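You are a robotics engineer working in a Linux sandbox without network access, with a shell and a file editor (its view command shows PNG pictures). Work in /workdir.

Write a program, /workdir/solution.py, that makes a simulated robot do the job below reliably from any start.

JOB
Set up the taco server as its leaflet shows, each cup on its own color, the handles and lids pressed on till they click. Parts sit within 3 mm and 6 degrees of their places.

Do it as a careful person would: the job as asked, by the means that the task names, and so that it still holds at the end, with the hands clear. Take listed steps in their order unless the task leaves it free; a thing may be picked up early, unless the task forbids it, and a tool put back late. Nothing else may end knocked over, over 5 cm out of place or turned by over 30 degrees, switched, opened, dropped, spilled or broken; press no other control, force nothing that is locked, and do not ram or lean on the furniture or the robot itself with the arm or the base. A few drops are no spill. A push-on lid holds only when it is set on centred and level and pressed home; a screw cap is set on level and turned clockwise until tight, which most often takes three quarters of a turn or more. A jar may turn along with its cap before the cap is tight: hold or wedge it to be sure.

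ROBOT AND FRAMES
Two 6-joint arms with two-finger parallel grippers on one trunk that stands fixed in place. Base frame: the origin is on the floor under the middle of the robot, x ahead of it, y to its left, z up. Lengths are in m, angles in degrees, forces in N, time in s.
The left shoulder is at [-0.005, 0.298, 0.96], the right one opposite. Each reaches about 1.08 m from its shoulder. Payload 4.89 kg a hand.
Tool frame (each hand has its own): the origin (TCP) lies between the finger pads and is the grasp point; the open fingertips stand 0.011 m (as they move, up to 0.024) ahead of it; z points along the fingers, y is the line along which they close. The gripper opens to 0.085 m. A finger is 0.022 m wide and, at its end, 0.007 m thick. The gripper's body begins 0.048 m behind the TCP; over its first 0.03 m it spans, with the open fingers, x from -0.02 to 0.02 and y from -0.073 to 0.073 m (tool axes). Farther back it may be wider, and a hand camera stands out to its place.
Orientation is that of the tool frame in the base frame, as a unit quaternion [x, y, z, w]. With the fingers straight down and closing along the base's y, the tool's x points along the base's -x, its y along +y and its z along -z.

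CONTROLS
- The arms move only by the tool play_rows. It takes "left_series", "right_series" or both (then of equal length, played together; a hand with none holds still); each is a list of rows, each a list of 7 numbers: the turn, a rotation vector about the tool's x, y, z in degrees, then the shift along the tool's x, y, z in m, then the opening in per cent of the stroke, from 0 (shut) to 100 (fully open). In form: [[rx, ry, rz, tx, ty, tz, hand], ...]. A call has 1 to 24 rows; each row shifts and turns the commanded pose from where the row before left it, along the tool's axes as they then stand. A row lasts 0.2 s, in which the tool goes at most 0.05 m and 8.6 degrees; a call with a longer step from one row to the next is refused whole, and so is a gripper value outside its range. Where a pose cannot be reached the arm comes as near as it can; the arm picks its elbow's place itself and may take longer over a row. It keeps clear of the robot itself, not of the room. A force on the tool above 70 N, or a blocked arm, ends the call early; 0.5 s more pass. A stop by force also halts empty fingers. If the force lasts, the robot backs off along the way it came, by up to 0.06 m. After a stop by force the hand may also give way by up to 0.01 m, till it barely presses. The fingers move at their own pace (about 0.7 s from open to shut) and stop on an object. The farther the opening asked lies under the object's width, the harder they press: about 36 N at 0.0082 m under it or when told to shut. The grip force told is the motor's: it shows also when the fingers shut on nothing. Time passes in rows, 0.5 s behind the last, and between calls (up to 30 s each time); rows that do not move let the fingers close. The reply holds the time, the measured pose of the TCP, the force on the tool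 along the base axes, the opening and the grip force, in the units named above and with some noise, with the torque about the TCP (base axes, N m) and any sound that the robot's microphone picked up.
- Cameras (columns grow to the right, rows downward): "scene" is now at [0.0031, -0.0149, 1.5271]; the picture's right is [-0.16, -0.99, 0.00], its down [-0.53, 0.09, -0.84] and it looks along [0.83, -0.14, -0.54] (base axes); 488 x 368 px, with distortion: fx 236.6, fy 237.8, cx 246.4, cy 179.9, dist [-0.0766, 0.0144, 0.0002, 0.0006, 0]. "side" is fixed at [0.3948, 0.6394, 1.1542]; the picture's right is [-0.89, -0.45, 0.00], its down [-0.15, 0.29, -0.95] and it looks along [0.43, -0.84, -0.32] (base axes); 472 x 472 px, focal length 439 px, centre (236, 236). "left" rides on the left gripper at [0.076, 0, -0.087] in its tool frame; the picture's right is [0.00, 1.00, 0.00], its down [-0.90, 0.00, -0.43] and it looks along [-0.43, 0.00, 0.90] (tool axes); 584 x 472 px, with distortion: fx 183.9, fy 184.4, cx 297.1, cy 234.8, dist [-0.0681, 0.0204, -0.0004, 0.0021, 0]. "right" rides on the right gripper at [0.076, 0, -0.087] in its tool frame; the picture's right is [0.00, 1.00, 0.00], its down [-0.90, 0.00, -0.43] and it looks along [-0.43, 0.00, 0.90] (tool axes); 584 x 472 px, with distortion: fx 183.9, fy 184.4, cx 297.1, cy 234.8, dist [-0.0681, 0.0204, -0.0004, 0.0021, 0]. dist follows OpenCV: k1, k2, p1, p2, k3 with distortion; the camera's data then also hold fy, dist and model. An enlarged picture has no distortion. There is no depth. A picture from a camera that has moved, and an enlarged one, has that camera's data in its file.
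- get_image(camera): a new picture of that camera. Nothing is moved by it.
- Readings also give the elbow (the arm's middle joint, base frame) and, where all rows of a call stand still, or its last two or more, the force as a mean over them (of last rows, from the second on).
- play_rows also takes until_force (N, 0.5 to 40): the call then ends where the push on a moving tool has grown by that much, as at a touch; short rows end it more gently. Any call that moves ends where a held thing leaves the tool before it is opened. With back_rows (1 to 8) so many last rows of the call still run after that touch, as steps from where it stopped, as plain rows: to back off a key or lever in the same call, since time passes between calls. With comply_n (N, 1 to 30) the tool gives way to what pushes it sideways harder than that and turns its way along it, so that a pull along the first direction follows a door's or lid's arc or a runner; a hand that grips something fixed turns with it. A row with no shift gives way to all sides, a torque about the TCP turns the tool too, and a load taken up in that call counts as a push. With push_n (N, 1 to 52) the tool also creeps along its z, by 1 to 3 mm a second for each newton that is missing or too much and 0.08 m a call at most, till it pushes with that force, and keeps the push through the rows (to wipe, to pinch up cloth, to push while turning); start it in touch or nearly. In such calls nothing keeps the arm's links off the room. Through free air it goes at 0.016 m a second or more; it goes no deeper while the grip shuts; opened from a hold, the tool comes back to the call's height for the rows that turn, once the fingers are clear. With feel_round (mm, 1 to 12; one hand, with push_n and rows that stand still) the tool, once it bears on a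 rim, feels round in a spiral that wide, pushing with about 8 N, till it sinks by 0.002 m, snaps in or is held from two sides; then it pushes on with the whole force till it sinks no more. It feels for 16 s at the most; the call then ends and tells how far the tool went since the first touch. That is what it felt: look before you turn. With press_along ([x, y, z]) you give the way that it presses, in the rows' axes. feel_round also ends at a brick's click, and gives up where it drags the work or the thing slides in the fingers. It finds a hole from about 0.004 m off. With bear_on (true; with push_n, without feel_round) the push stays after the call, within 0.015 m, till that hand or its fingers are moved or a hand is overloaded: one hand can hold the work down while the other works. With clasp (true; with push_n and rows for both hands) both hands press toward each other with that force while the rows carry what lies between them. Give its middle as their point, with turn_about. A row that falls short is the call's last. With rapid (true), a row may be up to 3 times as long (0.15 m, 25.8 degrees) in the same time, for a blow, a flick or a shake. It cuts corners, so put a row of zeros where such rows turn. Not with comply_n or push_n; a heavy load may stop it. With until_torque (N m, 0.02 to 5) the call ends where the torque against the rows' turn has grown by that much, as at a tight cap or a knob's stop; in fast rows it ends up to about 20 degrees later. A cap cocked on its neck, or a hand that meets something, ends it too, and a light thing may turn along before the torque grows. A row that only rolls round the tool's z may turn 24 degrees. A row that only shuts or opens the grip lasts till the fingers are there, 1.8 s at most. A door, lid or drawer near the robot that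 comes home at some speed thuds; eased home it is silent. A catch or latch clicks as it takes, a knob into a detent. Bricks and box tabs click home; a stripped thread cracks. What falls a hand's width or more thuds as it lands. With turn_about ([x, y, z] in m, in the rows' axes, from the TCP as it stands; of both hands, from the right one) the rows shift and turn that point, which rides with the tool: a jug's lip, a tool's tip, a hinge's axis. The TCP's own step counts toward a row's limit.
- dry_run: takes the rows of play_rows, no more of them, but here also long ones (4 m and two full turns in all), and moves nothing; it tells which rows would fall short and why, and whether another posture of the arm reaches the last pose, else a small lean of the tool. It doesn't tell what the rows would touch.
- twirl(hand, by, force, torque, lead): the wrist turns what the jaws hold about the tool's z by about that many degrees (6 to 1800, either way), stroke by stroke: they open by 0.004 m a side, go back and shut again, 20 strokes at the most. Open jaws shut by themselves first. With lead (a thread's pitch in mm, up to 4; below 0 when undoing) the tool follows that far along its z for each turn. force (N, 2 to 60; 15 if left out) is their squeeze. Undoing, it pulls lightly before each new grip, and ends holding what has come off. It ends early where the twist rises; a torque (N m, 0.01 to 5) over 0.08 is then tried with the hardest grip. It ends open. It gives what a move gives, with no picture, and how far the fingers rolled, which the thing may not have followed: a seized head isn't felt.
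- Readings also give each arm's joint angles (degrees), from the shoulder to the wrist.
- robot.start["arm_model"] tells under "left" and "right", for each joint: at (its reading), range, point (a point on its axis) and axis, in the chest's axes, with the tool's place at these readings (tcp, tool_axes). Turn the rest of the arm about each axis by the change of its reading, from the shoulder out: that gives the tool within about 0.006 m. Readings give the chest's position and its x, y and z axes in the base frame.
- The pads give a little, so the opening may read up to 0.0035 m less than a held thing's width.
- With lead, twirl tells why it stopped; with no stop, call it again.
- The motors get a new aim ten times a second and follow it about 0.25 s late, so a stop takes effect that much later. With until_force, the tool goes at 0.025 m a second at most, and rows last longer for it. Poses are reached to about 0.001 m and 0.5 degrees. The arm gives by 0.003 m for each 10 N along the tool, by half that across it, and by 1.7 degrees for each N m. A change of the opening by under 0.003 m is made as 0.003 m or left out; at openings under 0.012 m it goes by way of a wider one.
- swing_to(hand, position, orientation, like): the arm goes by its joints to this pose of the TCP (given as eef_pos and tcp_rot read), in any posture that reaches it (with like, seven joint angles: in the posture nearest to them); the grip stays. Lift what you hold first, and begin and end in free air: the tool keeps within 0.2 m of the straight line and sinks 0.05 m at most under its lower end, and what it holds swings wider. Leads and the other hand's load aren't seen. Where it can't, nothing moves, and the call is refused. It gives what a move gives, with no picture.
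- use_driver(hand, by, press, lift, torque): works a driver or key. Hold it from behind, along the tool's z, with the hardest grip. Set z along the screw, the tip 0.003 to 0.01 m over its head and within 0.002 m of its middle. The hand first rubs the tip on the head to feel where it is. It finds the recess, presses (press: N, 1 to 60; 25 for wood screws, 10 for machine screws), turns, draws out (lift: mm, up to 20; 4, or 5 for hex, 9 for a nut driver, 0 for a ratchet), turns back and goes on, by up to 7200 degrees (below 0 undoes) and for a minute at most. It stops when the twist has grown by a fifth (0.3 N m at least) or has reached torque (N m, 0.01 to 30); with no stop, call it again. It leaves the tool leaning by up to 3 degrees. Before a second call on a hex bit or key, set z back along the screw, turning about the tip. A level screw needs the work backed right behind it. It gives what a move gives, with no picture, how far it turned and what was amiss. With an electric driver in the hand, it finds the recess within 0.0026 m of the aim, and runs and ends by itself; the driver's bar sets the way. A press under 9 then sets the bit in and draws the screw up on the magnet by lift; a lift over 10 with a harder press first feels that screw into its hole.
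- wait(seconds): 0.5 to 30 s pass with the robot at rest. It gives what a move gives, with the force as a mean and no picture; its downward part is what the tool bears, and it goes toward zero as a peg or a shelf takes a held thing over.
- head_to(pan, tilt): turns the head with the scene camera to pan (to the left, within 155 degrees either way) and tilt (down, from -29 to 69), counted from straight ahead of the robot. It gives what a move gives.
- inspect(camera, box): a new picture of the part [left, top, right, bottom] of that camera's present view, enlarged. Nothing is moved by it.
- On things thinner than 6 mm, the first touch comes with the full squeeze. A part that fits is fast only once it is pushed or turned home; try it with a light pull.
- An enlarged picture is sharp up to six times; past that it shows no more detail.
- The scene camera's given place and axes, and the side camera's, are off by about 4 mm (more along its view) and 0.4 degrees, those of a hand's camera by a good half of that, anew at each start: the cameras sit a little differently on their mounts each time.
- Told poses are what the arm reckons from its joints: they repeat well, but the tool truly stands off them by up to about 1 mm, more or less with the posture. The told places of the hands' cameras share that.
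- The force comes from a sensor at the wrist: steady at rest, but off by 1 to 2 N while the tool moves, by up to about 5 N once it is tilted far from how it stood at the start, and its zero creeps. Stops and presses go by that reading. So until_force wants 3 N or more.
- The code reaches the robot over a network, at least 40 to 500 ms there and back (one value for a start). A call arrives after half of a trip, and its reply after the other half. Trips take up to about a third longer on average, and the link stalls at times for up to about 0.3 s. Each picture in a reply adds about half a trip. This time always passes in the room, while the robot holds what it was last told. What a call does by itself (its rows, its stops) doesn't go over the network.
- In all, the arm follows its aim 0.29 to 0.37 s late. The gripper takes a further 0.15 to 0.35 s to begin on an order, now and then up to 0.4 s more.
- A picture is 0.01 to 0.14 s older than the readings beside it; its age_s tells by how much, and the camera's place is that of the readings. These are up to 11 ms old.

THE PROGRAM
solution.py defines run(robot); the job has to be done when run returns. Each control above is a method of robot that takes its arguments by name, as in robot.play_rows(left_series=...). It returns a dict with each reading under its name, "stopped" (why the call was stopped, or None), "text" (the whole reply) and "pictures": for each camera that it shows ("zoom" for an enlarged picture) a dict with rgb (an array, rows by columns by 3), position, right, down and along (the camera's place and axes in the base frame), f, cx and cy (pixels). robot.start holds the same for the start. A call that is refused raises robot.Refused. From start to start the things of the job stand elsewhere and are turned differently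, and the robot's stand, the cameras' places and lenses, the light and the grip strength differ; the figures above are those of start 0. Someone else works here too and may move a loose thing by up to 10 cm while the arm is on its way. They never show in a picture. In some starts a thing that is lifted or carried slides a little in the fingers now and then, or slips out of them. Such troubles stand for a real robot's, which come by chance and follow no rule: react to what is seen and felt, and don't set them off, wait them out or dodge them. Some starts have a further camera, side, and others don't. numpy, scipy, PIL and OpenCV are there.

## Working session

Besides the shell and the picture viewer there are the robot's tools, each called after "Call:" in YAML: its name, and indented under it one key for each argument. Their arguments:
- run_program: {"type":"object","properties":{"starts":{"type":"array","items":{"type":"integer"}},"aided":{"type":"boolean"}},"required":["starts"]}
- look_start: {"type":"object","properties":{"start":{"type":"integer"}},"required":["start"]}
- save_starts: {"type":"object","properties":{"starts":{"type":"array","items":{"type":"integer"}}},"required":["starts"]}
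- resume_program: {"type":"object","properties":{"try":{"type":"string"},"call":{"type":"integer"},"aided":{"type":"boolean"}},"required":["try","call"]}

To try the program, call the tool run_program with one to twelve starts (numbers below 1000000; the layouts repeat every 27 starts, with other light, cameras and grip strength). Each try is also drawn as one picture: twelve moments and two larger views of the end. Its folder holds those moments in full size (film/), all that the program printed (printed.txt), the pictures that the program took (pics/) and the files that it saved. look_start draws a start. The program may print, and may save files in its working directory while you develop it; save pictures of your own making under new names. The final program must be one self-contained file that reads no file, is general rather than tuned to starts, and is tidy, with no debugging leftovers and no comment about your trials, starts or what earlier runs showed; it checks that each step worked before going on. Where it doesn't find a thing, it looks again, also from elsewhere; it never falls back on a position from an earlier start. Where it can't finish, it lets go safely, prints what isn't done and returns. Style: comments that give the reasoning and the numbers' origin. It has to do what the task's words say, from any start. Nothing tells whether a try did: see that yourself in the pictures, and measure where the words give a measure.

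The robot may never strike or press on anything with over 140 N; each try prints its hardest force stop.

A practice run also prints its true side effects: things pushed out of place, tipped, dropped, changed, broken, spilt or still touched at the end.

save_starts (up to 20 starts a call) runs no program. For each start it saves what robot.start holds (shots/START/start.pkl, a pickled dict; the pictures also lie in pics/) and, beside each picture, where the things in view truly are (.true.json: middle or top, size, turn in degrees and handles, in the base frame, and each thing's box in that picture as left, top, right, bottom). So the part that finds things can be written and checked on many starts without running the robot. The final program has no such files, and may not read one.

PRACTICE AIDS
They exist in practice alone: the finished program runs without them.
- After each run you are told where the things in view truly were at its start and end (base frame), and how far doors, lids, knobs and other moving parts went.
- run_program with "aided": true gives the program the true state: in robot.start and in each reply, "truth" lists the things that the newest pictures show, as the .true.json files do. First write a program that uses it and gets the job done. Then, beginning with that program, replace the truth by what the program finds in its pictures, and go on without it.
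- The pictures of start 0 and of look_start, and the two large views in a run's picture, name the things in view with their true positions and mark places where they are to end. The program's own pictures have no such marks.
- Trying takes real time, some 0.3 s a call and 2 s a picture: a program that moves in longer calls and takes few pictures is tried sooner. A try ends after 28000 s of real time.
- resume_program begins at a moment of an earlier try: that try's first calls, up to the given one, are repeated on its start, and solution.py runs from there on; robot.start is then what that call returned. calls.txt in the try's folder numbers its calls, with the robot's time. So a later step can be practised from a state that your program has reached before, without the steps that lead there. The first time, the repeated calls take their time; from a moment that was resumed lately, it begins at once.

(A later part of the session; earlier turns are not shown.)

```bash
cd /workdir && cat src/f_room.py src/g_survey.py
```

```text
# --------------------------------------------------------------------------
# The table, what stands on it, and ways through it
# --------------------------------------------------------------------------

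CELL = 4 * MM


def skin(shape):
    """Points on a part's surface, each with a radius, for keeping clear of it."""
    radii = np.abs(shape.wire[:, 12])
    points = [np.c_[shape.wire[:, :3], radii][radii < 6 * MM]]
    step = max(6 * MM, shape.radius / 25)
    for low, high in shape.solids:
        grid = filling(low, high, step)
        grid = grid[(grid[:, 2] == high[2]) | (grid[:, 0] == low[0])]  # its top and its front
        if shape.round_about == 2:
            grid = grid[norm(grid[:, :2]) <= high[0]]
        points.append(np.c_[grid, np.zeros(len(grid))])
    return np.vstack(points)


def gap_to(cloud, pose, boxes, enough):
    """The least distance from boxes at a pose to the cloud, or enough if it is more."""
    local = carry(inv(pose), cloud[:, :3])
    reach = enough + cloud[:, 3:]
    near = ((local > boxes[:, 0].min(0) - reach) & (local < boxes[:, 1].max(0) + reach)).all(1)
    if not near.any():
        return enough
    beyond = np.maximum(boxes[:, 0] - local[near, None], local[near, None] - boxes[:, 1])
    distance = norm(np.maximum(beyond, 0)) + np.minimum(beyond.max(-1), 0)
    return min(enough, (distance.min(1) - cloud[near, 3]).min())


class Part:
    """One part of the kit and where it was last seen."""

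    def __init__(self, shape, pose):
        self.shape, self.pose = shape, pose
        self.skin = skin(shape)
        self.seated = False
        self.astray = False  # has it fallen, so that it may lie or lean in any way?
        self.trail = 0 * Z   # from its pose, the stretch along which it may have left the hand
        self.berths = []     # where it was taken and was to go: it may have dropped in there

    @property
    def middle(self):
        return carry(self.pose, self.shape.middle)

    def cloud(self):
        give = self.shape.give * self.seated  # sideways only: from above it is given a wider berth
        return np.c_[carry(self.pose, self.skin[:, :3]) + 2 * give * Z, self.skin[:, 3] - give]

    def surround(self, margin):
        """The corners of a box round the part, for aiming a camera."""
        return carry(self.pose, corners_of([self.shape.bounds + [[-margin], [margin]]]))


class Room:
    """The table top as a grid of cells, the parts on it, and the walls along its far edges."""

    GRID_X, GRID_Y = np.arange(0.3, 1.5, CELL), np.arange(-1.2, 0.9, CELL)
    HOLDER_HEIGHT = 30 * MM  # the shells' rack is no higher
    POST_HEIGHT = 0.22       # a strange thing may carry posts that are too thin to be mapped
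    LINK_DISC = cv2.getStructuringElement(cv2.MORPH_ELLIPSE, (29, 29))  # a link's width, in cells

    def __init__(self, rig):
        self.rig = rig
        self.height = USUAL_HEIGHT
        self.base, self.parts = None, []
        self.walls = []  # (a point on it, its normal into the room)
        self.front = np.eye(4)  # the pose of the table's front edge
        self.clutter = np.zeros((0, 4))
        self.roof = np.zeros((len(self.GRID_X), len(self.GRID_Y)))  # the arms' links stay over it
        self.top = self.bare = self.low = self.stand = self.strange = self.roof > 0

    @property
    def cells(self):
        return lattice(self.GRID_X, self.GRID_Y, [self.height]).reshape(*self.top.shape, 3)

    def cell_of(self, points):
        """The indices of the cells under some points."""
        steps = np.rint((points[..., :2] - (self.GRID_X[0], self.GRID_Y[0])) / CELL).astype(int)
        return tuple(np.moveaxis(np.clip(steps, 0, np.array(self.top.shape) - 1), -1, 0))

    def find_edges(self, view):
        """Outline the table. Its back and its right end are taken for walls."""
        shown, index = view.spot(carry(inv(view.pose), self.cells))
        table = ndimage.binary_opening(shown & view.colours['table'][index], iterations=4)
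        labels, _ = ndimage.label(table)
        sizes = np.bincount(labels[table])
        table &= sizes[labels] > 0.1 * sizes.max()
        corners = cv2.boxPoints(cv2.minAreaRect(self.cells[table][:, :2].astype(np.float32)))
        corners = np.c_[corners, np.zeros(4)]
        sides = [((a + b) / 2, unit(corners.mean(0) - (a + b) / 2))
                 for a, b in zip(corners, np.roll(corners, 1, 0))]
        self.top = np.all([(self.cells - point) @ normal > 0 for point, normal in sides], 0)
        *self.walls, (point, normal) = [max(sides, key=lambda side: side[1] @ way)
                                        for way in (Y, -X, X)]
        self.put_front(point, normal)

    def put_front(self, point, normal):
        self.front = shift((*point[:2], self.height)) @ turn(Z, heading(normal))
        self.top = self.top & ((self.cells - place_of(self.front)) @ normal > 0)

    def find_clutter(self, views):
        """Map all that is no known part. Space is empty where a view shows the table through it."""
        def sightings(points):
            empty, filled = np.zeros((2, *points.shape[:-1]), bool)
            for view in views:
                shown, index = view.spot(carry(inv(view.pose), points))
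                table = ndimage.binary_opening(view.colours['table'])[index]
                empty, filled = empty | (shown & table), filled | shown
            return empty, filled & ~empty

        self.bare, covered = sightings(self.cells)
        holders = [part for part in self.parts if part.shape in (BASE, DIVIDER, SHELL)]
        # What has no holder of its own leaves bare table behind.
        self.bare |= self.distance_from([self.base, *set(self.parts) - set(holders)]) < 0.012
        self.bare &= self.top
        covered &= ndimage.binary_erosion(self.top, iterations=3)
        # A cup's strong colour tints the table round it.
        self.low = self.low | (self.distance_from(holders) < 0.1)
        covered &= self.low | (self.distance_from(self.loose(*CUPS.values())) > 0.035)
        covered = ndimage.binary_opening(covered & (self.distance_from(self.parts) > 6 * MM))
        levels = np.arange(CELL / 2, 0.16, 2 * CELL)
        columns = self.cells[:, :, None] + levels[:, None] * Z
        solid = np.zeros(columns.shape[:-1], bool)
        solid[covered] = np.cumprod(~sightings(columns[covered])[0], 1)
        # No view shows the table through the space over a wide holder.
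        solid[self.low] &= levels < self.HOLDER_HEIGHT
        if not self.stand.any():
            self.stand = self.distance_from(self.loose(DIVIDER)) < 0.026
        solid[self.stand & ~self.bare] = levels < STAND_HEIGHT * MM
        points = columns[solid & ~ndimage.binary_erosion(solid, border_value=1)]
        self.clutter = np.c_[points, np.full(len(points), CELL)]
        strange = self.top & ~self.bare & ~self.low & (self.distance_from(self.parts) > 0.06)
        self.strange = ndimage.binary_opening(strange, iterations=4)

    def map_roof(self):
        """Note for each cell how high things stand within a link's radius of it."""
        roof, cloud = self.height * self.top + self.POST_HEIGHT * self.strange, self.obstacles()
        np.maximum.at(roof, self.cell_of(cloud), cloud[:, 2])
        self.roof = cv2.dilate(roof, self.LINK_DISC)

    def loose(self, *shapes):
        return [part for part in self.parts if part.shape in shapes and not part.seated]

    def distance_from(self, parts):
        """Each cell's distance from the nearest of the parts, seen from above."""
        free = np.ones_like(self.top)
        for part in parts:
            free[self.cell_of(part.cloud())] = False
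        return ndimage.distance_transform_edt(free) * (CELL if parts else np.inf)

    def put_base(self, pose):
        """Note where the base is; what sits on it goes along."""
        change = pose @ inv(self.base.pose)
        for part in self.parts:
            if part is self.base or part.seated:
                part.pose = change @ part.pose

    @property
    def landmark(self):
        """The wire model by which the base is measured."""
        dividers = sum(part.seated and part.shape is DIVIDER for part in self.parts)
        return RACK if dividers == len(SLOTS_X) else BASE

    def is_on_base(self, points):
        """Does a point, or any of several, lie over the base?"""
        return (np.abs(carry(inv(self.base.pose), points)) < BASE.bounds[1])[..., :2].all(-1).any()

    def obstacles(self, but=None):
        """Points, each with a radius, on all that stands on the table and along its front edge."""
        apart = [but, *[arm.held for arm in self.rig.arms]]
        edge = carry(self.front, lattice([0], span(0.8, CELL), [-CELL]))
        return np.vstack([self.clutter, np.c_[edge, np.zeros(len(edge))],
                          *[part.cloud() for part in self.parts if part not in apart]])

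    def screens(self, but=None):
        """The boxes that may hide a part. What sits in the base also hides its hole's rim."""
        rim = np.array([[-1], [1]]) * 2 * MM * (but is self.base)
        return [(part.pose, part.shape.solids + rim * (-0.2 if part.shape is DIVIDER else 1))
                for part in self.parts if part is not but]

    def allows(self, arm, poses, mind_other=False, leeway=0.0):
        """Which tool poses does the arm reach, clear of the room (and of the other arm)?"""
        allowed = np.isfinite(arm.posture(poses)[2])
        centres, radii = arm.spheres(poses)
        hand = carry(poses, corners_of(hand_boxes(STROKE)[:6]))
        headroom = centres[..., 2] - radii - self.roof[self.cell_of(centres)]
        allowed = allowed & (headroom > 0.02 - leeway).all(-1)
        for point, normal in self.walls:
            allowed = allowed & ((centres - point) @ normal > radii + 0.02 - leeway).all(-1)
            allowed = allowed & ((hand - point) @ normal > 0.004 - 0.5 * leeway).all(-1)
        if mind_other:
            other = self.rig.other(arm)
            theirs = np.vstack([other.spheres(other.pose)[0], place_of(other.pose)])
            ours = np.concatenate([centres, hand], -2)
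            allowed = allowed & (norm(ours[..., None, :] - theirs) > 0.13).all((-1, -2))
        return allowed

    def clearance(self, pose, opening, cloud, enough, load=None):
        """The gap round the hand (and its load: a shape and its pose in the hand), up to enough."""
        bodies = [(pose, hand_boxes(opening))]
        if load:
            bodies.append((pose @ load[1], np.array(load[0].solids)))
        corners = np.vstack([carry(at, corners_of(boxes)) for at, boxes in bodies])
        local = carry(inv(self.base.pose), corners)
        over_base = local[(np.abs(local[:, :2]) < BASE.bounds[1, :2]).all(1), 2]
        local = carry(inv(self.front), corners)
        over_table = local[local[:, 0] > -2 * MM, 2]
        heights = np.r_[over_base, over_table] + 1.5 * MM  # the fingertips may graze these tops
        return min([*(gap_to(cloud, *body, enough) for body in bodies), *heights])

    def raised(self, arm, pose, height):
        """The pose lifted to that height, and drawn toward the shoulder if it has to be."""
        pose = shift(Z * max(0.0, height - pose[2, 3])) @ pose
        inward = unit((arm.root - place_of(pose)) * (1, 1, 0))
        poses = shift(np.arange(0, 0.1, 0.005)[:, None] * inward) @ pose
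        return poses[np.argmax(self.allows(arm, poses))]

    def passable(self, arm, path):
        """Can the arm follow these poses without its wrist running into a stop?"""
        return (self.allows(arm, path, mind_other=True, leeway=5 * MM).all()
                and np.abs(np.diff(arm.posture(path)[1])).max(initial=0) < 90)

    def eased(self, arm, pose):
        """The pose drawn in to the table's front and to a tilt of 45 degrees: there it can turn."""
        along = swing(pose, Z)
        righted = turn(unit(np.cross(along, -Z)), max(angle_between(along, -Z) - 45, 0)) @ pose
        poses = moved_to(turn(Z, span(90, 10)) @ righted, (0.68, 0.6 * arm.root[1], pose[2, 3]))
        poses = poses[np.argsort(np.abs(arm.posture(poses)[1] - 0.8 * arm.posture(pose)[1]))]
        return next((each for each in poses if self.passable(arm, between(pose, each))), poses[0])

    def route(self, arm, goal):
        """The lowest way to the goal that passes everything by 15 mm: up, across and down."""
        self.map_roof()
        start, room, cloud = arm.aim, 0.015, self.obstacles()
        load = arm.held and (arm.held.shape, arm.hold)
        opening = max(arm.width, arm.opening)
        needed = [min(self.clearance(end, opening, cloud, room, load) - 2 * MM, 0.01)
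                  for end in (start, goal)]
        for height in max(start[2, 3], goal[2, 3]) + np.arange(0, 0.25, 0.01):
            up, over = self.raised(arm, start, height), self.raised(arm, goal, height)
            for stops, long_way in itertools.product(
                    ([up, over], [self.eased(arm, up), self.eased(arm, over)]), (False, True)):
                legs = [(start, up, needed[0]), (up, stops[0], room), (*stops, room),
                        (stops[1], over, room), (over, goal, needed[1])]
                legs = [(between(a, b, long_way=long_way and i == 2), gap)
                        for i, (a, b, gap) in enumerate(legs)
                        if i == 0 or not np.allclose(a, b, atol=1e-5)]
                path = np.concatenate([poses for poses, _ in legs])
                # The first leg may be leaving a tight spot.
                if (self.passable(arm, path[len(legs[0][0]) - 1:])
                        and all(self.clearance(pose, opening, cloud, gap, load) >= gap
                                for poses, gap in legs[::-1] for pose in poses)
                        and arm.manages(path)):
                    # A standing row ends each leg, or the arm would cut the corner.
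                    return [pose for poses, _ in legs for pose in (*poses, poses[-1])]
        raise Blocked(f'the {arm.side} arm finds no clear way')

    def travel(self, arm, goal):
        stopped = arm.follow(self.route(arm, goal))
        if stopped or norm(place_of(goal) - place_of(arm.pose)) > 0.01:
            raise Setback(stopped or f'the {arm.side} arm did not get there')

    def lookout(self, arm, point, distance, toward=-Z, spins=(0, 45, -45, 90, -90)):
        """A tool pose from which the hand's camera sees a point, along toward or nearly so."""
        out = unit((point - arm.root) * (1, 1, 0))
        spin, lean, sway, off_axis = lattice(spins, range(0, 50, 10), (0, 15, -15, 30, -30),
                                             (-15, -5, 5, 15)).T
        poses = (turn(np.cross(out, Z), lean) @ turn(out, sway) @ turn_onto(-Z, toward)
                 @ turn(Z, spin) @ DOWN)
        # The fingers come into the picture 30 degrees off the tool's axis.
        sight = np.einsum('nij,nj->ni', poses[:, :3, :3], swing(turn(-Y, off_axis), Z))
        poses = moved_to(poses, point - distance * sight - swing(poses, place_of(arm.camera.mount)))
        cost = (angle_between(sight, toward) + 0.1 * np.abs(spin - spins[0])
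                + 0.2 * (lean + np.abs(sway)) + 0.5 * np.abs(off_axis - 5))
        corners = carry(poses, corners_of(hand_boxes(STROKE)))
        cost += 100 * self.strange[self.cell_of(corners)].any(-1)
        cost[~self.allows(arm, poses)] = np.inf
        cloud = self.obstacles()
        for i in np.argsort(cost):
            if np.isfinite(cost[i]) and self.clearance(poses[i], STROKE, cloud, 0.02) >= 0.02:
                return poses[i]
        raise Blocked(f'the {arm.side} camera finds no place to look from')


# --------------------------------------------------------------------------
# Looking over the table
# --------------------------------------------------------------------------

# Large parts come first: each one that is found hides false matches of the smaller ones.
KIT = {BOARD: 1, DIVIDER: 4, SHELL: 3, SPOON: 3, **dict.fromkeys(CUPS.values(), 1),
       ROD: 1, HANDLE: 2, LID: 3}
# From here neither arm hides the table from the head's camera.
PARKED = {'right': (0.32, -0.5, 1.0), 'left': (0.45, 0.5, 1.05)}


class Survey:
    """Keeps the room's model up to date."""

    def __init__(self, room):
        self.room, self.rig = room, room.rig
        self.stale = True  # is a new look over the table due?
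        self.mirages = []  # (shape, place) of sightings that a close look did not bear out
        self.missed = set()  # the shapes of which a part went missing: it may have tumbled

    def park(self, arm):
        if norm(place_of(arm.pose) - PARKED[arm.side]) > 0.02:
            self.room.travel(arm, shift(PARKED[arm.side]) @ DOWN)

    def begin(self):
        """Find the table, the leaflets and the base, and true up the cameras on the base."""
        room, head = self.room, self.rig.head
        for arm in self.rig.arms[::-1]:
            arm.move(shift(PARKED[arm.side]) @ DOWN, ROW_SHIFT)
        for y in (-0.3, 0.0, -0.6, 0.3):
            self.rig.face(np.array([0.8, y, room.height]))
            wide = head.view(lattice((0.5, 1.4), (y - 0.8, y + 0.8), [room.height]))
            room.find_edges(wide)
            guesses = candidates(BASE, BASE.rests, [wide], room.cells[room.top], (), 6 * MM)
            if any(self.seek_base(place_of(guess)) for guess in distinct(guesses, BASE, 2)):
                break
        else:
            raise Setback('the base is not in sight')
        self.note_leaflets(wide)
        self.measure_base(self.rig.arms[0])
        self.true_up(head)
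        wide.pose = wide.pose @ head.error
        room.find_edges(wide)
        self.note_leaflets(wide)
        self.measure_front(self.rig.arms[0])

    def measure_front(self, arm):
        """Measure the table's front edge from above: the head takes its face for more table."""
        room = self.room
        edge, views = room.front @ shift(carry(inv(room.front), -0.1 * Y) * Y + 0.01 * X), []
        for end in EDGE.bounds:
            room.travel(arm, room.lookout(arm, carry(edge, end / 2 + 0.08 * X), 0.3))
            views.append(arm.camera.view(carry(edge, [0 * end, end])))
        edge = home_in(EDGE, edge[None], views, (0.01, 0, 0, 0, 0, 0.5))
        fit = Fit(EDGE, edge, views, (0.01, 1e-5, 1e-5, 1e-3, 1e-3, 1))
        if fit.score > 0.5:
            room.put_front(place_of(fit.pose), swing(fit.pose, X))

    def note_leaflets(self, view):
        room = self.room
        fits = find(LEAFLET, [view], room.cells[room.top], 2)[:2]
        room.parts = [room.base] + [Part(LEAFLET, fit.pose) for fit in fits if fit.score > 0.5]

    def seek_base(self, near):
        """Look for the base with the head's camera, round a place."""
        room = self.room
        view = self.rig.head.view(near + lattice((-0.2, 0.2), (-0.27, 0.27), [0]))
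        places = room.cells[room.top & (norm(room.cells - near) < 0.15)]
        fits = find(room.landmark, [view], places, 1, hints=[room.base.pose] if room.base else ())
        if not fits or fits[0].score < 0.3:
            return False
        x, y, _ = place_of(fits[0].pose)
        yaw = heading(swing(fits[0].pose, X))
        level = shift((x, y, room.height)) @ turn(Z, yaw) @ BASE.rests[0]
        room.base = room.base or Part(BASE, level)
        room.put_base(level)
        return True

    def measure_base(self, arm):
        """Measure how the hand's camera sits, and with it the base and the table's height."""
        room, views = self.room, []
        for spin, lean in ((0, (0, -25)), (0, (0, 0)), (150, (15, 0)), (-150, (-15, 0))):
            toward = swing(turn(np.r_[lean, 0]), -Z)
            room.travel(arm, room.lookout(arm, room.base.middle, 0.25, toward, (spin,)))
            views.append(arm.camera.view(room.base.surround(0.015)))
        pose = home_in(BASE, room.base.pose[None], views, (0.01, 0.01, 0.01, 0, 0, 1))
        arm.camera.error, pose = mount_error(views, pose)
        arm.camera.trued = True
        room.put_base(pose)
        room.height = pose[2, 3] - BASE_THICK * MM

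    def true_up(self, camera):
        """Measure how a camera sits, from one view of the base, whose pose is known."""
        room = self.room
        if camera.arm:
            room.travel(camera.arm, room.lookout(camera.arm, room.base.middle, 0.3))
        view = camera.view(room.base.surround(0.02))
        told = view.pose
        camera.trued = self.align(view, (4 * MM, 4 * MM, 8 * MM, 0.4, 0.4, 0.4))
        camera.error = inv(told) @ view.pose

    def align(self, view, slack):
        """Correct the pose of a view so that it shows the base where it is."""
        shape, base = self.room.landmark, self.room.base.pose
        screens = self.room.screens(but=self.room.base)
        seen = home_in(shape, base[None], [view], (*[2 * slack[0]] * 3, 0, 0, slack[5]))
        fit = Fit(shape, seen, [view], slack, view.pose, screens=screens, expected=base)
        if fit.score > 0.4:
            view.pose = base @ inv(fit.pose) @ view.pose
        return fit.score > 0.4

    def views_on_base(self, arm, points):
        """Views of some points from a hand and from the head, with the base measured anew."""
        room = self.room
        near, far = arm.camera.view(points), self.rig.head.view(points)
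        fit = best_fit(room.landmark, room.base.pose, [near], (4 * MM, 4 * MM, 0, 0, 0, 1),
                       (1 * MM, 1 * MM, 0.5 * MM, 0.05, 0.05, 0.2), room.screens(but=room.base),
                       shift(points.mean(0)))
        if fit.score < 0.4:
            raise Lost('the base is not where it was')
        room.put_base(fit.pose)
        return [near, far] if self.align(far, (1 * MM, 1 * MM, 1e-5, 1e-3, 1e-3, 0.05)) else [near]

    def take_stock(self, stagger=0.0):
        """Find all loose parts, in views from the head and from above. They lie round the base."""
        room, arm = self.room, self.rig.arms[0]
        for each in self.rig.arms:
            self.park(each)
        if len(room.parts) > 3:
            self.seek_base(room.base.middle)
        cells = room.cells[room.top]
        front, right = cells.min(0)[:2]
        bounds = np.linspace(right, room.base.middle[1] + 0.55 + abs(stagger), 5)
        tiles = [lattice(front + np.array(xs), ys, (room.height, room.height + 0.06))
                 for i, ys in enumerate(zip(bounds - 0.02, bounds[1:] + 0.02))
                 for xs in ((0, 0.32), (0.27, 0.59))[::(-1) ** i]]
        views = [self.rig.head.view(tile) for tile in tiles]
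        for tile in tiles:
            middle = tile.mean(0)
            room.travel(arm, room.lookout(arm, middle + (stagger, stagger, 0), 0.3))
            views.append(arm.camera.view(middle + lattice((-0.16, 0.16), (-0.18, 0.18), [0])))
        self.sort_out(views)
        self.stale = False

    def sort_out(self, views):
        room, hints = self.room, {}
        room.parts = [part for part in room.parts
                      if part.seated or part.astray or part.shape in (BASE, LEAFLET)]
        fresh = room.parts
        on_base = room.distance_from([room.base]) < 6 * MM
        places = room.cells + Z * BASE_THICK * MM * on_base[..., None]
        for shape, count in KIT.items():
            for view in views:
                view.block([(part.pose, part.shape.solids) for part in fresh])
            count -= sum(part.shape is shape for part in room.parts)
            possible = room.top & (~on_base | (shape in self.missed))
            fits = count and find(shape, views, places[possible], count, room.parts,
                                  hints.get(shape, ()), shape in self.missed)
            fresh = [Part(shape, fit.pose) for fit in sorted(fits or (), key=self.doubt)[:count]]
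            room.parts = room.parts + fresh
            if shape is BOARD and fresh:
                hints = {shape: fresh[0].pose @ poses for shape, poses in ON_THE_BOARD.items()}
        room.find_clutter(views)

    def views_round(self, points, distance, sides):
        """Views of some points from the head, and from the right hand on so many sides."""
        room, arm, views = self.room, self.rig.arms[0], []
        self.park(self.rig.other(arm))
        for toward in unit(circle(-Z, 0.5, sides)[1:]):
            with suppress(Blocked):
                room.travel(arm, room.lookout(arm, points.mean(0), distance, toward))
                views.append(arm.camera.view(points))
        views.append(self.rig.head.view(points))
        for view in views:
            view.block(room.screens())
        return views

    def trace(self, part):
        """Find out how a part lies that has fallen, looking ever farther round where it fell."""
        room, shape, looks = self.room, part.shape, []
        ends = (part.middle + [[0 * Z], [0.7 * part.trail]]) * (1, 1, 0)
        room.parts.remove(part)
        self.missed.add(shape)
        screens = room.screens()
        # It may have dropped into a hole of the base or the board, but it is none of its fellows.
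        fellow = [shape.bounds + [[-4 * MM], [4 * MM]]]
        solids = [(other.pose, fellow if other.shape is shape else other.shape.solids)
                  for other in room.parts if other.shape not in (BASE, BOARD)]
        for scatter in (0.03, 0.05, 0.08):
            wide = 0.05 + 3 * scatter
            square = lattice((-wide, wide), (-wide, wide), [room.height + 0.02])
            views = self.views_round(np.vstack(ends + square), 0.25, 5)
            for view, other in itertools.product(views, room.parts):
                view.explain(other.shape, other.pose)
            fits = find_anyhow(part, views, room.height, scatter, screens, solids)
            if fits:
                guess = Part(shape, min(fits, key=self.doubt).pose)
                looks.append(self.close_look(guess))
                if looks[-1].score > 0.5:
                    break
                self.mirages.append((shape, guess.middle))
        if not any(fit.score > 0.3 for fit in looks):
            raise Lost(f'the fallen {shape.name} is not in sight')
        part.pose, part.trail = max(looks, key=lambda fit: fit.score).pose, 0 * Z
        room.parts.append(part)

    def trace_all(self):
        for part in [part for part in self.room.parts if part.astray]:
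            self.trace(part)

    def close_look(self, part):
        """Fit a fallen part in views from three sides. If it may as well be lying flat, it is."""
        room, shape = self.room, part.shape
        views = self.views_round(part.surround(0.01), 0.22, 3)
        free = free_fit(shape, part.pose, views, room.screens())
        floor = room.height + BASE_THICK * MM * room.is_on_base(part.middle)
        flat = free_fit(shape, shape.toppled(free.pose, floor), views, room.screens(),
                        (3 * MM, 3 * MM, 0.1 * MM, 0.1, 0.1, 5))
        return flat if flat.score > 0.9 * free.score else free

    def miss(self, part):
        """Note that a part is not as it was seen. If that happens again, it may be leaning."""
        if not part.astray:  # else a close look has had its say
            self.mirages.append((part.shape, part.middle))
            part.astray = part.shape in self.missed
            self.missed.add(part.shape)

    def doubt(self, fit):
        middle = carry(fit.pose, fit.shape.middle)
        failures = sum(shape is fit.shape and norm(place - middle) < 0.015
                       for shape, place in self.mirages)
        return -fit.score * 0.5 ** failures
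```

```bash
cd /workdir && cat src/h_grips.py; cat t110.py; cat res.sh; cat dev_res.py
```

```text
# --------------------------------------------------------------------------
# Ways to hold the parts, and the choice among them
# --------------------------------------------------------------------------

# The tool's pose in the part's frame, the part's width there, and how much it is to be avoided.
Grip = namedtuple('Grip', 'pose width cost')
# One arm takes a part with one grip and brings it to the goal, a pose of the part.
# With a grip of no width, it pushes the part there with its shut fingertips.
Transfer = namedtuple('Transfer', 'arm grip goal cost')
STAND_OFF = 0.05  # the hand comes and goes along its fingers, from this far off
LIFT = 0.025      # enough to draw any part out of its holder
HOVER = 0.012     # the gap under a held part while it is measured over its place
TILTS = span(45, 7.5)


def pinches(point, across, inward, width, bite, tilts=TILTS, cost=0):
    """Grips that close along across on a point, and reach past it by bite along inward (mm).

    The hand may tilt about the line of closing; the point then lies toward the pads' corner.
    """
    for tilt, spin in itertools.product(tilts, (1, -1)):
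        along = swing(turn(across, tilt), inward)
        to_corner = -np.sign(tilt) * np.cross(across, along)
        aside = min(abs(tilt) / 45, 1) * max(PAD_HALF_WIDTH - 0.7 * bite * MM, 0)
        behind = (bite * MM - (PAD_HALF_WIDTH - aside) * (to_corner @ inward)) / (along @ inward)
        tcp = np.multiply(point, MM) - aside * to_corner + (behind - tip_ahead(width * MM)) * along
        yield Grip(frame(tcp, spin * np.cross(across, along), spin * across, along),
                   width * MM, cost + abs(tilt) ** 2 / 50)


def between_pads(body, tip, inset=0.0):
    """Those of some points that lie between pads which reach to tip, all in the tool's axes."""
    beside = np.abs(body[:, 0] - tip[0])
    return body[(beside < PAD_HALF_WIDTH - inset) & (body[:, 2] < tip[2] - inset)]


def grip_on(body, tip):
    """The middle and the width of what such pads pinch, and how far from opposite they bear on it.

    Gives nothing if they would only meet a slope.
    """
    points, core = between_pads(body, tip), between_pads(body, tip, 2.5 * MM)
    if len(core) < 4 or np.ptp(core[:, 1]) < max(np.ptp(points[:, 1]) - 1.2 * MM, 3 * MM):
        return None
    low, high = points[:, 1].min(), points[:, 1].max()
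    one, other = points[points[:, 1] < low + 0.7 * MM], points[points[:, 1] > high - 0.7 * MM]
    askew = np.maximum(one.min(0) - other.max(0), other.min(0) - one.max(0)).clip(0)[::2]
    return (low + high) / 2, high - low, norm(askew) / (high - low)


def divider_grips():
    for y, bite in lattice((0, -45, 45), (18, 13, 8)):
        yield from pinches((0, y, 42), X, -Z, 6, bite, cost=abs(y) + 6 * (18 - bite))


def rod_grips():
    """The rod is held close to its knob. On the board only the pads' corners fit in there."""
    for roll in (0, 7.5):
        _, across, up = turn(X, roll)[:3, :3].T
        yield from pinches((-15.5, 0, 0), across, -up, 6, 3.8, (0, -36, -45))


def handle_grips():
    bar, both_legs = (0, 0, HANDLE_BAR), 2 * HANDLE_LEG + 9.8
    for roll in TILTS:
        across, _, up = turn(Y, roll)[:3, :3].T
        yield from pinches(bar, across, -up, 9.8, 9, TILTS[::2], roll ** 2 / 50)
    yield from pinches((0, 0, 22), Y, -Z, both_legs, 14, cost=15)
    # A lying handle is taken aslant by its legs, so that a quarter turn stands it up.
    # A steeper grip only serves to lay it down where there is more room.
    for flip in HANDLE.alike:
        down = -(HANDLE.rests[-1] @ flip)[2, :3]
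        tilts = np.r_[TILTS, np.sign(down[0]) * np.array([51, 57])]
        yield from pinches((0, 0, 17), Y, down, both_legs, 5, tilts)
        for y in (0, -12, 12):
            yield from pinches((0, y, HANDLE_BAR), np.cross(down, Y), down, 9.8, 4,
                               cost=20 + abs(y))
        for side in (1, -1):
            yield from pinches((0, side * HANDLE_LEG, 17), Y, down, 9.8, 5, tilts, 50)


def cup_grips():
    """The cup is widest in its top 10 mm. Taken from below, it can be turned onto its side."""
    yield from pinches((0, 0, CUP_HEIGHT), Y, -Z, 54, 16, span(55, 11))
    yield from pinches((0, 0, CUP_HEIGHT - 10), Y, Z, 54, 6, (-55, -45, 45, 55))
    # At the very end of the arm's reach, the fingertips only just pass its middle.
    for bite in (6, 3):
        yield from pinches((0, 0, CUP_HEIGHT - 6), Y, X, 54, bite, (35, 41), 400 - 10 * bite)


def lid_grips():
    yield from pinches((0, 0, LID_KNOB_TOP), Y, -Z, 17.5, 11, span(55, 11))
    # Upside down, it is taken by its rim and turned over.
    yield from pinches((0, 0, 2), Y, Z, 60, 8, (-62, -55, -45, 45, 55, 62))


def spoon_grips():
    yield from pinches((0, 0, 93), Y, -Z, 4.4, 24)
    for across, bite in itertools.product(swing(turn(Z, np.arange(0, 360, 15)), X), (4, 2.5)):
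        inward = np.cross(across, Z)
        yield from pinches((0, 0, 53), across, inward, 8, bite, (40, 50, 58), 120 / bite)


def shell_grips():
    top = (0, 0, SHELL_HEIGHT)
    for roll in (0, 8, -8):  # less than its walls lean out by, so the pads still meet the rims
        across, _, up = turn(Y, roll)[:3, :3].T
        yield from pinches(top, across, -up, 34.3 * up[2], 11, span(60, 7.5), 10 * abs(roll))
    # Between two other shells there is room for the pads, but not for their carriers.
    for bite, cost in ((6.5, 25), (4.5, 60)):
        yield from pinches(top, X, -Z, 34.3, bite, cost=cost)
    # To reach far out, the hand leans over so much that one fingertip meets a wall.
    for roll in (22, -22):
        across, _, up = turn(Y, roll)[:3, :3].T
        for grip in pinches(top, across, -up, 35, 12, span(30, 15), 150):
            y = between_pads(carry(inv(grip.pose), SHELL.body), tip_ahead(grip.width) * Z)[:, 1]
            yield Grip(grip.pose @ shift((y.min() + y.max()) / 2 * Y), np.ptp(y), grip.cost)


def round_grips(shape, grips):
    """The grips from all round a round part."""
    grips = list(grips)
    return [grip._replace(pose=spin @ grip.pose) for spin in shape.alike for grip in grips]


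GRIPS = {
    DIVIDER: list(divider_grips()),
    ROD: round_grips(ROD, rod_grips()),
    HANDLE: list(handle_grips()),
    LID: round_grips(LID, lid_grips()),
    SPOON: list(spoon_grips()),
    SHELL: list(shell_grips()),
    **{cup: round_grips(cup, cup_grips()) for cup in CUPS.values()},
}


def makeshift_grips(part):
    """Grips from above on a part that lies anyhow. They do for moving it to a handier place."""
    body = carry(part.pose, part.shape.body) - part.middle
    axes = part.pose[:3, :3].T
    ways = np.vstack([axes, axes * (1, 1, 0), np.cross(axes, Z)])
    ways = unit(ways[(norm(ways) > 0.3) & (np.abs(ways[:, 2]) < 0.7)])
    ways = ways[~np.triu(np.abs(ways @ ways.T) > 0.998, 1).any(0)]  # each of them once
    for across, tilt in itertools.product(ways, span(40, 20)):
        along = swing(turn(across, tilt), unit(across[2] * across - Z))
        axes = frame(part.middle, np.cross(across, along), across, along)
        local = body @ axes[:3, :3]
        for x in span(part.shape.radius, 8 * MM):
            under = local[np.abs(local[:, 0] - x) < PAD_HALF_WIDTH]
            for bite in np.r_[4:9, 10:32:2] * MM if len(under) else ():
                depth = under[:, 2].min() + bite
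                y, width, askew = grip_on(under, (x, 0, depth)) or (0, STROKE, 1)
                crushes = part.shape.brittle and width < 12 * MM  # the jaws overshoot that opening
                if crushes or width > STROKE - 4 * MM or askew > 0.6:
                    continue  # rubber holds up to 30 degrees askew
                tool = shift((x, y, depth - tip_ahead(width)))
                if gap_to(np.c_[local, 0 * local[:, 0]], tool, hand_boxes(width + 3 * MM), MM) > 0:
                    cost = 100 + 150 * askew + abs(x) / MM + tilt ** 2 / 50 + 0.2 / bite
                    for spin in (0, 180):
                        yield Grip(inv(part.pose) @ axes @ tool @ turn(Z, spin), width, cost)


def fingertip_poses():
    """Tool poses in which the lowest edge of the shut fingertips lies at the origin."""
    corners = lattice((-PAD_HALF_WIDTH, PAD_HALF_WIDTH), (-6.5 * MM, 6.5 * MM), [tip_ahead(0)])
    for tilt, axis, yaw in itertools.product((0, 20, -20, 40, -40), (X, Y), range(0, 360, 30)):
        tool = turn(Z, yaw) @ DOWN @ turn(axis, tilt)
        tips = swing(tool, corners)
        yield moved_to(tool, -tips[tips[:, 2] < tips[:, 2].min() + MM].mean(0))


class Planner:
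    """Chooses the arm and the grip that bring a part to its seat, or a step nearer to that."""

    # The gap left on either side of the part as the fingers pass it, and what a tight one costs.
    GAPS = ((6 * MM, 0), (4 * MM, 8), (2.5 * MM, 20), (1.5 * MM, 45))
    # From the table's edge to a part's middle. Broad parts jut out, for a finger to get under them.
    INSETS = {DIVIDER: 8 * MM, SHELL: 8 * MM, HANDLE: 50 * MM}

    def __init__(self, room, part, seat=None):
        self.room, self.part, self.seat = room, part, seat
        self.cloud = room.obstacles(but=part)
        room.map_roof()

    def opening(self, tool, width, leeway=0.0):
        """The widest opening with which the hand comes and goes there, and its cost."""
        cloud = self.cloud[norm(self.cloud[:, :3] - place_of(tool)) < 0.25]

        def clear(back, opening):
            gap = 0.7 * MM - leeway + 0.05 * back
            return self.room.clearance(tool @ shift(-back * Z), opening, cloud, gap) >= gap

        for gap, cost in self.GAPS if clear(0, width) else ():
            opening = np.clip(width + 2 * gap, 12 * MM, STROKE)  # the jaws overshoot smaller ones
            if all(clear(back, opening) for back in np.linspace(0, STAND_OFF, 4)):
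                return opening, cost
        return None, np.inf

    def strain(self, arm, tools, outward):
        """The arm's strain on its way to the tool poses and off along outward."""
        stops = np.array([tools, tools @ shift(-STAND_OFF * Z), shift(outward) @ tools])
        return np.where(self.room.allows(arm, stops), arm.posture(stops)[2], np.inf).max(0)

    def screening(self, arm, tools, point):
        """By how many millimetres, up to 20, the arm comes too near the head's sight of a point."""
        centres, radii = arm.spheres(tools)
        beside = norm(np.cross(centres - point, unit(place_of(self.room.rig.head.mount) - point)))
        return np.clip(20 - (beside - radii).min(-1) / MM, 0, 20)

    def price(self, grip):
        """A grip that has failed is tried less gladly, and so is any that closes the same way."""
        alike = [other for other in self.seat.failed_grips if abs(other.width - grip.width) < 2 * MM
                 and abs(other.pose[:3, 1] @ grip.pose[:3, 1]) > 0.95]
        same = [other for other in alike if np.allclose(grip.pose, other.pose, atol=5e-3)]
        return grip.cost + 15 * (len(alike) + len(same))

    def transfer(self, grips, start, goal, outward=LIFT * Z, spins=()):
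        """The best transfer from one pose to another, which is entered against outward."""
        alike = self.part.shape.alike
        goals = goal @ np.array([*alike, *spins])
        poses = np.array([grip.pose for grip in grips])
        takes, leaves = start @ poses, goals @ poses[:, None]
        prices = [self.price(grip) for grip in grips]
        over_goal = carry(goal, self.part.shape.middle) + outward
        # The right arm has all of the base in easy reach, and its camera is trued up already.
        costs = np.array([
            (self.strain(arm, takes, LIFT * Z) + prices)[:, None]
            + self.strain(arm, leaves, outward) + 40 * (arm.side == 'left')
            + 0.5 * self.screening(arm, shift(outward) @ leaves, over_goal)
            + 0.02 * (np.abs(arm.posture(takes)[1])[:, None] + np.abs(arm.posture(leaves)[1]))
            for arm in self.room.rig.arms])
        costs += 40 * (2 + takes[:, None, 2, 2] + leaves[..., 2, 2])  # upright is best
        costs[..., len(alike):] += 100  # it takes another grip to turn the part right
        best, tightness = Transfer(None, None, None, np.inf), {}
        for a, g, k in zip(*np.unravel_index(np.argsort(costs, axis=None)[:1500], costs.shape)):
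            if costs[a, g, k] >= best.cost:
                break
            if g not in tightness:
                tightness[g] = self.opening(takes[g], grips[g].width)[1]
            cost = costs[a, g, k] + tightness[g]
            if cost < best.cost:
                cost += self.opening(leaves[g, k], grips[g].width)[1]
            if cost < best.cost:
                best = Transfer(self.room.rig.arms[a], grips[g], goals[k], cost)
        return best if best.arm else None

    def direct(self, start=None):
        """The best transfer into the seat."""
        part, seat, base = self.part, self.seat, self.room.base.pose
        # A hand that leans by over 60 degrees sees too little of a handle's holes to find them.
        grips = [grip for grip in GRIPS[part.shape]
                 if part.shape is not HANDLE or grip.pose[2, 2] < -0.5]
        return self.transfer(grips, part.pose if start is None else start,
                             base @ shift(seat.short * seat.outward) @ seat.pose,
                             swing(base, seat.outward) * (seat.depth - seat.short + HOVER),
                             part.shape.spins)

    def roomiest(self, spots, turns, free, wanted):
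        """The best spot for each turn of the part and each stretch of the table.

        It has the wanted margin of free cells round it or, on a crowded table, the widest there is.
        """
        room, shape = self.room, self.part.shape
        others = [part for part in room.parts if part is not self.part]
        space = np.minimum(ndimage.distance_transform_edt(free) * CELL, room.distance_from(others))
        space[norm(room.cells - room.rig.arms[0].root) > 0.95] = 0
        stretches, found = np.floor(spots[:, 1, 3] / 0.1), []
        for turned in turns:
            x, y, _ = carry(turned, shape.middle)
            poses = spots @ shift((-x, -y, 0)) @ shape.grounded(turned, 0)
            margins = space[room.cell_of(carry(poses, shape.wire[::3, :3]))].min(1)
            for stretch in np.unique(stretches[margins > 6 * MM]):
                best = np.argmax(margins * (stretches == stretch))
                found.append((min(margins[best], wanted), poses[best]))
        return [pose for margin, pose in found if margin == max(margin for margin, _ in found)]

    def on_bare_table(self, rest):
        """Poses on bare table in which the part is turned as in a rest, but for its heading."""
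        room = self.room
        # Another kit lies on the table's left half.
        own = room.bare & (room.cells[..., 1] < room.base.middle[1] + 0.35)
        spots = shift(room.cells[::5, ::5][own[::5, ::5]])
        upright_drum = self.part.shape.round_about == 2 and abs(rest[2, 2]) > 0.99
        yaws = np.arange(0, 360, 360 if upright_drum else 45)
        return self.roomiest(spots, turn(Z, yaws) @ rest, room.bare, 0.025)

    def at_the_front(self, rest):
        """Poses at the table's front edge, where the hand can come in level with the part."""
        room = self.room
        spots = room.front @ shift(lattice([self.INSETS[self.part.shape]], span(0.8, 0.02), [0]))
        turns = turn(Z, np.arange(0, 360, 90)) @ rest
        return self.roomiest(spots, turns, room.bare | ~room.top, 0.01)

    def staged(self):
        """A transfer to a place on the table from which the part gets into its seat."""
        part, shape = self.part, self.part.shape
        grips = [grip for grip in (*GRIPS[shape], *makeshift_grips(part))
                 if self.opening(part.pose @ grip.pose, grip.width)[0]]
        # A part that leans, or is held by one end, turns in the jaws: it might fall off the edge.
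        flat = norm(six_of(inv(part.pose) @ shape.toppled(part.pose, 0))[3:]) < 8
        sure = [grip for grip in grips if flat and shape in self.INSETS
                and abs(carry(inv(grip.pose), shape.middle)[0]) < 0.02]
        into_the_open = None  # failing that, the next move is found more easily there
        # Set down just as it is turned now, the part will topple into the nearest of its rests.
        for places, turns, grips in ((self.on_bare_table, shape.plain_rests, grips),
                                     (self.on_bare_table, [part.pose], grips),
                                     (self.at_the_front, shape.plain_rests, sure)):
            firsts = [self.transfer(grips, part.pose, pose)
                      for each in turns if grips for pose in places(each)]
            best, least = None, np.inf
            for first in sorted(filter(None, firsts), key=lambda transfer: transfer.cost):
                into_the_open = into_the_open or first
                lying = shape.toppled(first.goal, self.room.height)
                second = first.cost < least and self.direct(lying)
                if second and first.cost + second.cost < least:
                    best, least = first, first.cost + second.cost
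            if best:
                return best
        return into_the_open

    def is_doubtful(self, grip):
        """Is a grip on a fallen part tighter than it is measured, or has one failed before?"""
        tightness = self.opening(self.part.pose @ grip.pose, grip.width)[1]
        shaky = tightness > 10 or len(self.seat.failed_grips) > 1
        return self.part.astray and grip.width and shaky

    def ways_out(self):
        """Level shifts that bring the part into the open without much rubbing, the best first."""
        part, room = self.part, self.room
        body = carry(part.pose, part.shape.body)[::len(part.shape.body) // 400 + 1]
        others = np.vstack([room.clutter[:, :3], *[carry(other.pose, other.shape.body)
                                                   for other in room.parts if other is not part]])
        others = KDTree(others[others[:, 2] > body[:, 2].min() + 2 * MM])
        longest = np.eye(3)[np.argmax(np.ptp(part.shape.bounds, axis=0))]
        lengthwise = heading(swing(part.pose, longest))
        ways = []
        for way in swing(turn(Z, lengthwise + np.arange(0, 360, 15)), X):
            shifts = np.arange(0, 0.07, 6 * MM)[:, None] * way
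            gaps, _ = others.query(body + shifts[:, None], distance_upper_bound=0.025)
            gaps = gaps.clip(0, 0.025)
            rubbing = np.maximum.accumulate((gaps < 1.5 * MM).mean(1))
            gains = (gaps.mean(1) - gaps[0].mean()
                     - 0.2 * (rubbing - rubbing[0]) - 0.02 * norm(shifts))
            on_table = room.top[room.cell_of(body + 1.2 * shifts[:, None])].all(1)
            ways += [(gain, way) for gain, way in zip(gains * on_table, shifts) if gain > 2 * MM]
        return [way for _, way in sorted(ways, key=lambda entry: -entry[0])]

    def pushed(self):
        """A way to push a part that is hemmed in out into the open, from behind its middle."""
        part, room, arm = self.part, self.room, self.room.rig.arms[0]
        body = carry(part.pose, part.shape.body)
        body, foot = np.c_[body, 0 * body[:, 0]], np.r_[part.middle[:2], body[:, 2].min() + 2 * MM]
        cloud, fingers = self.cloud[norm(self.cloud[:, :3] - foot) < 0.3], hand_boxes(0.0)
        cloud[cloud[:, 3] == CELL, 3] = 0  # a push stops at a touch, so holders need no margin
        stand_offs = shift(np.linspace(0, -STAND_OFF, 4)[:, None] * Z)

        def clear(poses):
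            return (all(room.clearance(pose, 0.0, cloud, 1 * MM) >= 1 * MM for pose in poses)
                    and room.allows(arm, poses).all())

        @cache
        def starts(bearing):
            grips, axes = [], shift(foot) @ turn(Z, bearing)
            offsets = lattice([0], span(16, 8), (0, 7))
            for tool, off in itertools.product(fingertip_poses(), offsets):
                tool = axes @ shift(off * MM) @ tool
                if gap_to(body, tool, fingers, 0) > -1.5 * MM:
                    continue  # it would pass the part by
                while any(gap_to(points, tool, fingers, MM) < MM for points in (body[::23], body)):
                    tool = shift(swing(axes, -3 * MM * X)) @ tool
                if clear(tool @ stand_offs):
                    cost = 40 * (1 + tool[2, 2]) + norm(off)
                    grips.append(Grip(inv(part.pose) @ tool, 0.0, cost))
            return sorted(grips, key=self.price)

        for way in self.ways_out():
            for grip in starts(round(heading(way))):
                sweep = shift(np.linspace(way, 0.15 * way, 6)) @ part.pose @ grip.pose
                if clear(sweep) and clear(sweep[0] @ stand_offs):
                    return Transfer(arm, grip, shift(way) @ part.pose, grip.cost)
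        return None


from rec import *
job=state('063_start316','job192.pkl'); room=job.room; arm=job.rig.arms[0]
p=[p for p in room.parts if p.shape is ROD][0]; seat=job.steps[1][0]; print(p.middle*1e3,p.pose[:3,0],p.astray,ROD.bounds*1e3)
b=[q for q in room.parts if q.shape is BOARD][0]; print(BOARD.bounds*1e3,b.pose[2,3])
for x in (8,-30,-70,-110,-140):
    q=carry(p.pose,x*MM*X); print(x,(abs(carry(inv(room.base.pose),q)[1])-BASE.bounds[1,1])*1e3,carry(inv(b.pose),q)*1e3)
pl=Planner(room,p,seat); G=list(makeshift_grips(p)); R=[]
for g in G:
    t=p.pose@g.pose; R.append((round(room.clearance(t,max(.012,g.width+.003),pl.cloud,.01)*1e3,1),round(g.pose[0,3]*1e3),round(g.width*1e3),round(angle_between(t[:3,2],-Z)),[round(gap_to(c,t,hand_boxes(.012),.01)*1e3,1) for c in (room.clutter,b.cloud(),room.base.cloud())]))
print(len(G)); 
for r in sorted(R)[::-2][:5]: print(*r[:4],*r[4])
print(np.array(pl.ways_out())[:8]*1e3)
# res.sh RUN N [inject]
python3 build.py; python3 -c "
from rec import *
dump(state('$1','job$2.pkl',Counted.__new__(Counted)),'/workdir/resume.pkl')"
sed "s#^RESUME=None#RESUME=('/workdir/resume.pkl',$2)#" dev_job.py > dev_res.py; python3 build.py dev_log.py $3 dev_res.py
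import traceback
RESUME=('/workdir/resume.pkl',268)
def run(robot):
    robot=Counted(robot); record(robot)
    import builtins,re
    def pr(*a,**k):
        if 'file' in k: builtins.print(*a,**k)
        else:
            s=re.sub(r'Trying again: |the \w+ arm did not get there: |; the commanded pose is now the measured one|stopped in row \d+ \(\w+ hand\): |\bthe ','',' '.join(map(str,a)))
            builtins.print(robot.n,s,end=' | '); dump(job,'job%d.pkl'%robot.n); builtins.print('!!',*a,file=robot.log)
    globals()['print']=pr
    inst=Job.install
    def install(job,seat,*a):
        print('==',seat.shape.name,robot.n,file=robot.log); return inst(job,seat,*a)
    Job.install=install
    ch=Job.choose
    def choose(job,seat,parts):
        dump(job,'job%d.pkl'%robot.n); t=time.time(); part,tr=ch(job,seat,parts); room=job.room; g=tr.goal
        where='push' if not tr.grip.width else 'seat' if room.is_on_base(place_of(g)) else 'edge' if carry(inv(room.front),carry(g,part.shape.middle))[0]<.01 else 'table'
        print('>> %s tilt %.0f at'%(part.shape.name,angle_between(part.pose[:3,2],Z)),part.middle,'%s(%s w%.0f t%.0f>%.0f c%.0f) %.0fs'%(where,tr.arm.side[0],tr.grip.width*1e3,angle_between((part.pose@tr.grip.pose)[:3,2],-Z),angle_between((g@tr.grip.pose)[:3,2],-Z),tr.cost,time.time()-t),file=robot.log)
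        return part,tr
    Job.choose=choose
    if RESUME:
        job=undump(RESUME[0],robot); job.rig.robot=robot; robot.n=RESUME[1]; ts=Survey.take_stock; Survey.begin=lambda s:0
        def skip(s): Survey.take_stock=ts
        Survey.take_stock=skip; job.due=[]; job.rig.note(robot.start)
        for p in job.room.parts: p.berths=getattr(p,"berths",[])
        for st in job.steps:
            for q in st: q.failed_grips=getattr(q,'failed_grips',[]); q.setbacks=min(q.setbacks,1)
    else: job=Job(robot)
    if 'inject' in globals(): inject(job,robot)
    try:
        for work in (job.assemble, job.withdraw):
            try: work()
            except Setback as setback: pr('Stopped:',setback)
        pr([seat.shape.name for step in job.steps for seat in step if not seat.done][:1] or 'ALL DONE')
    except Exception: pr(traceback.format_exc()[-700:])
    finally: keep()
```

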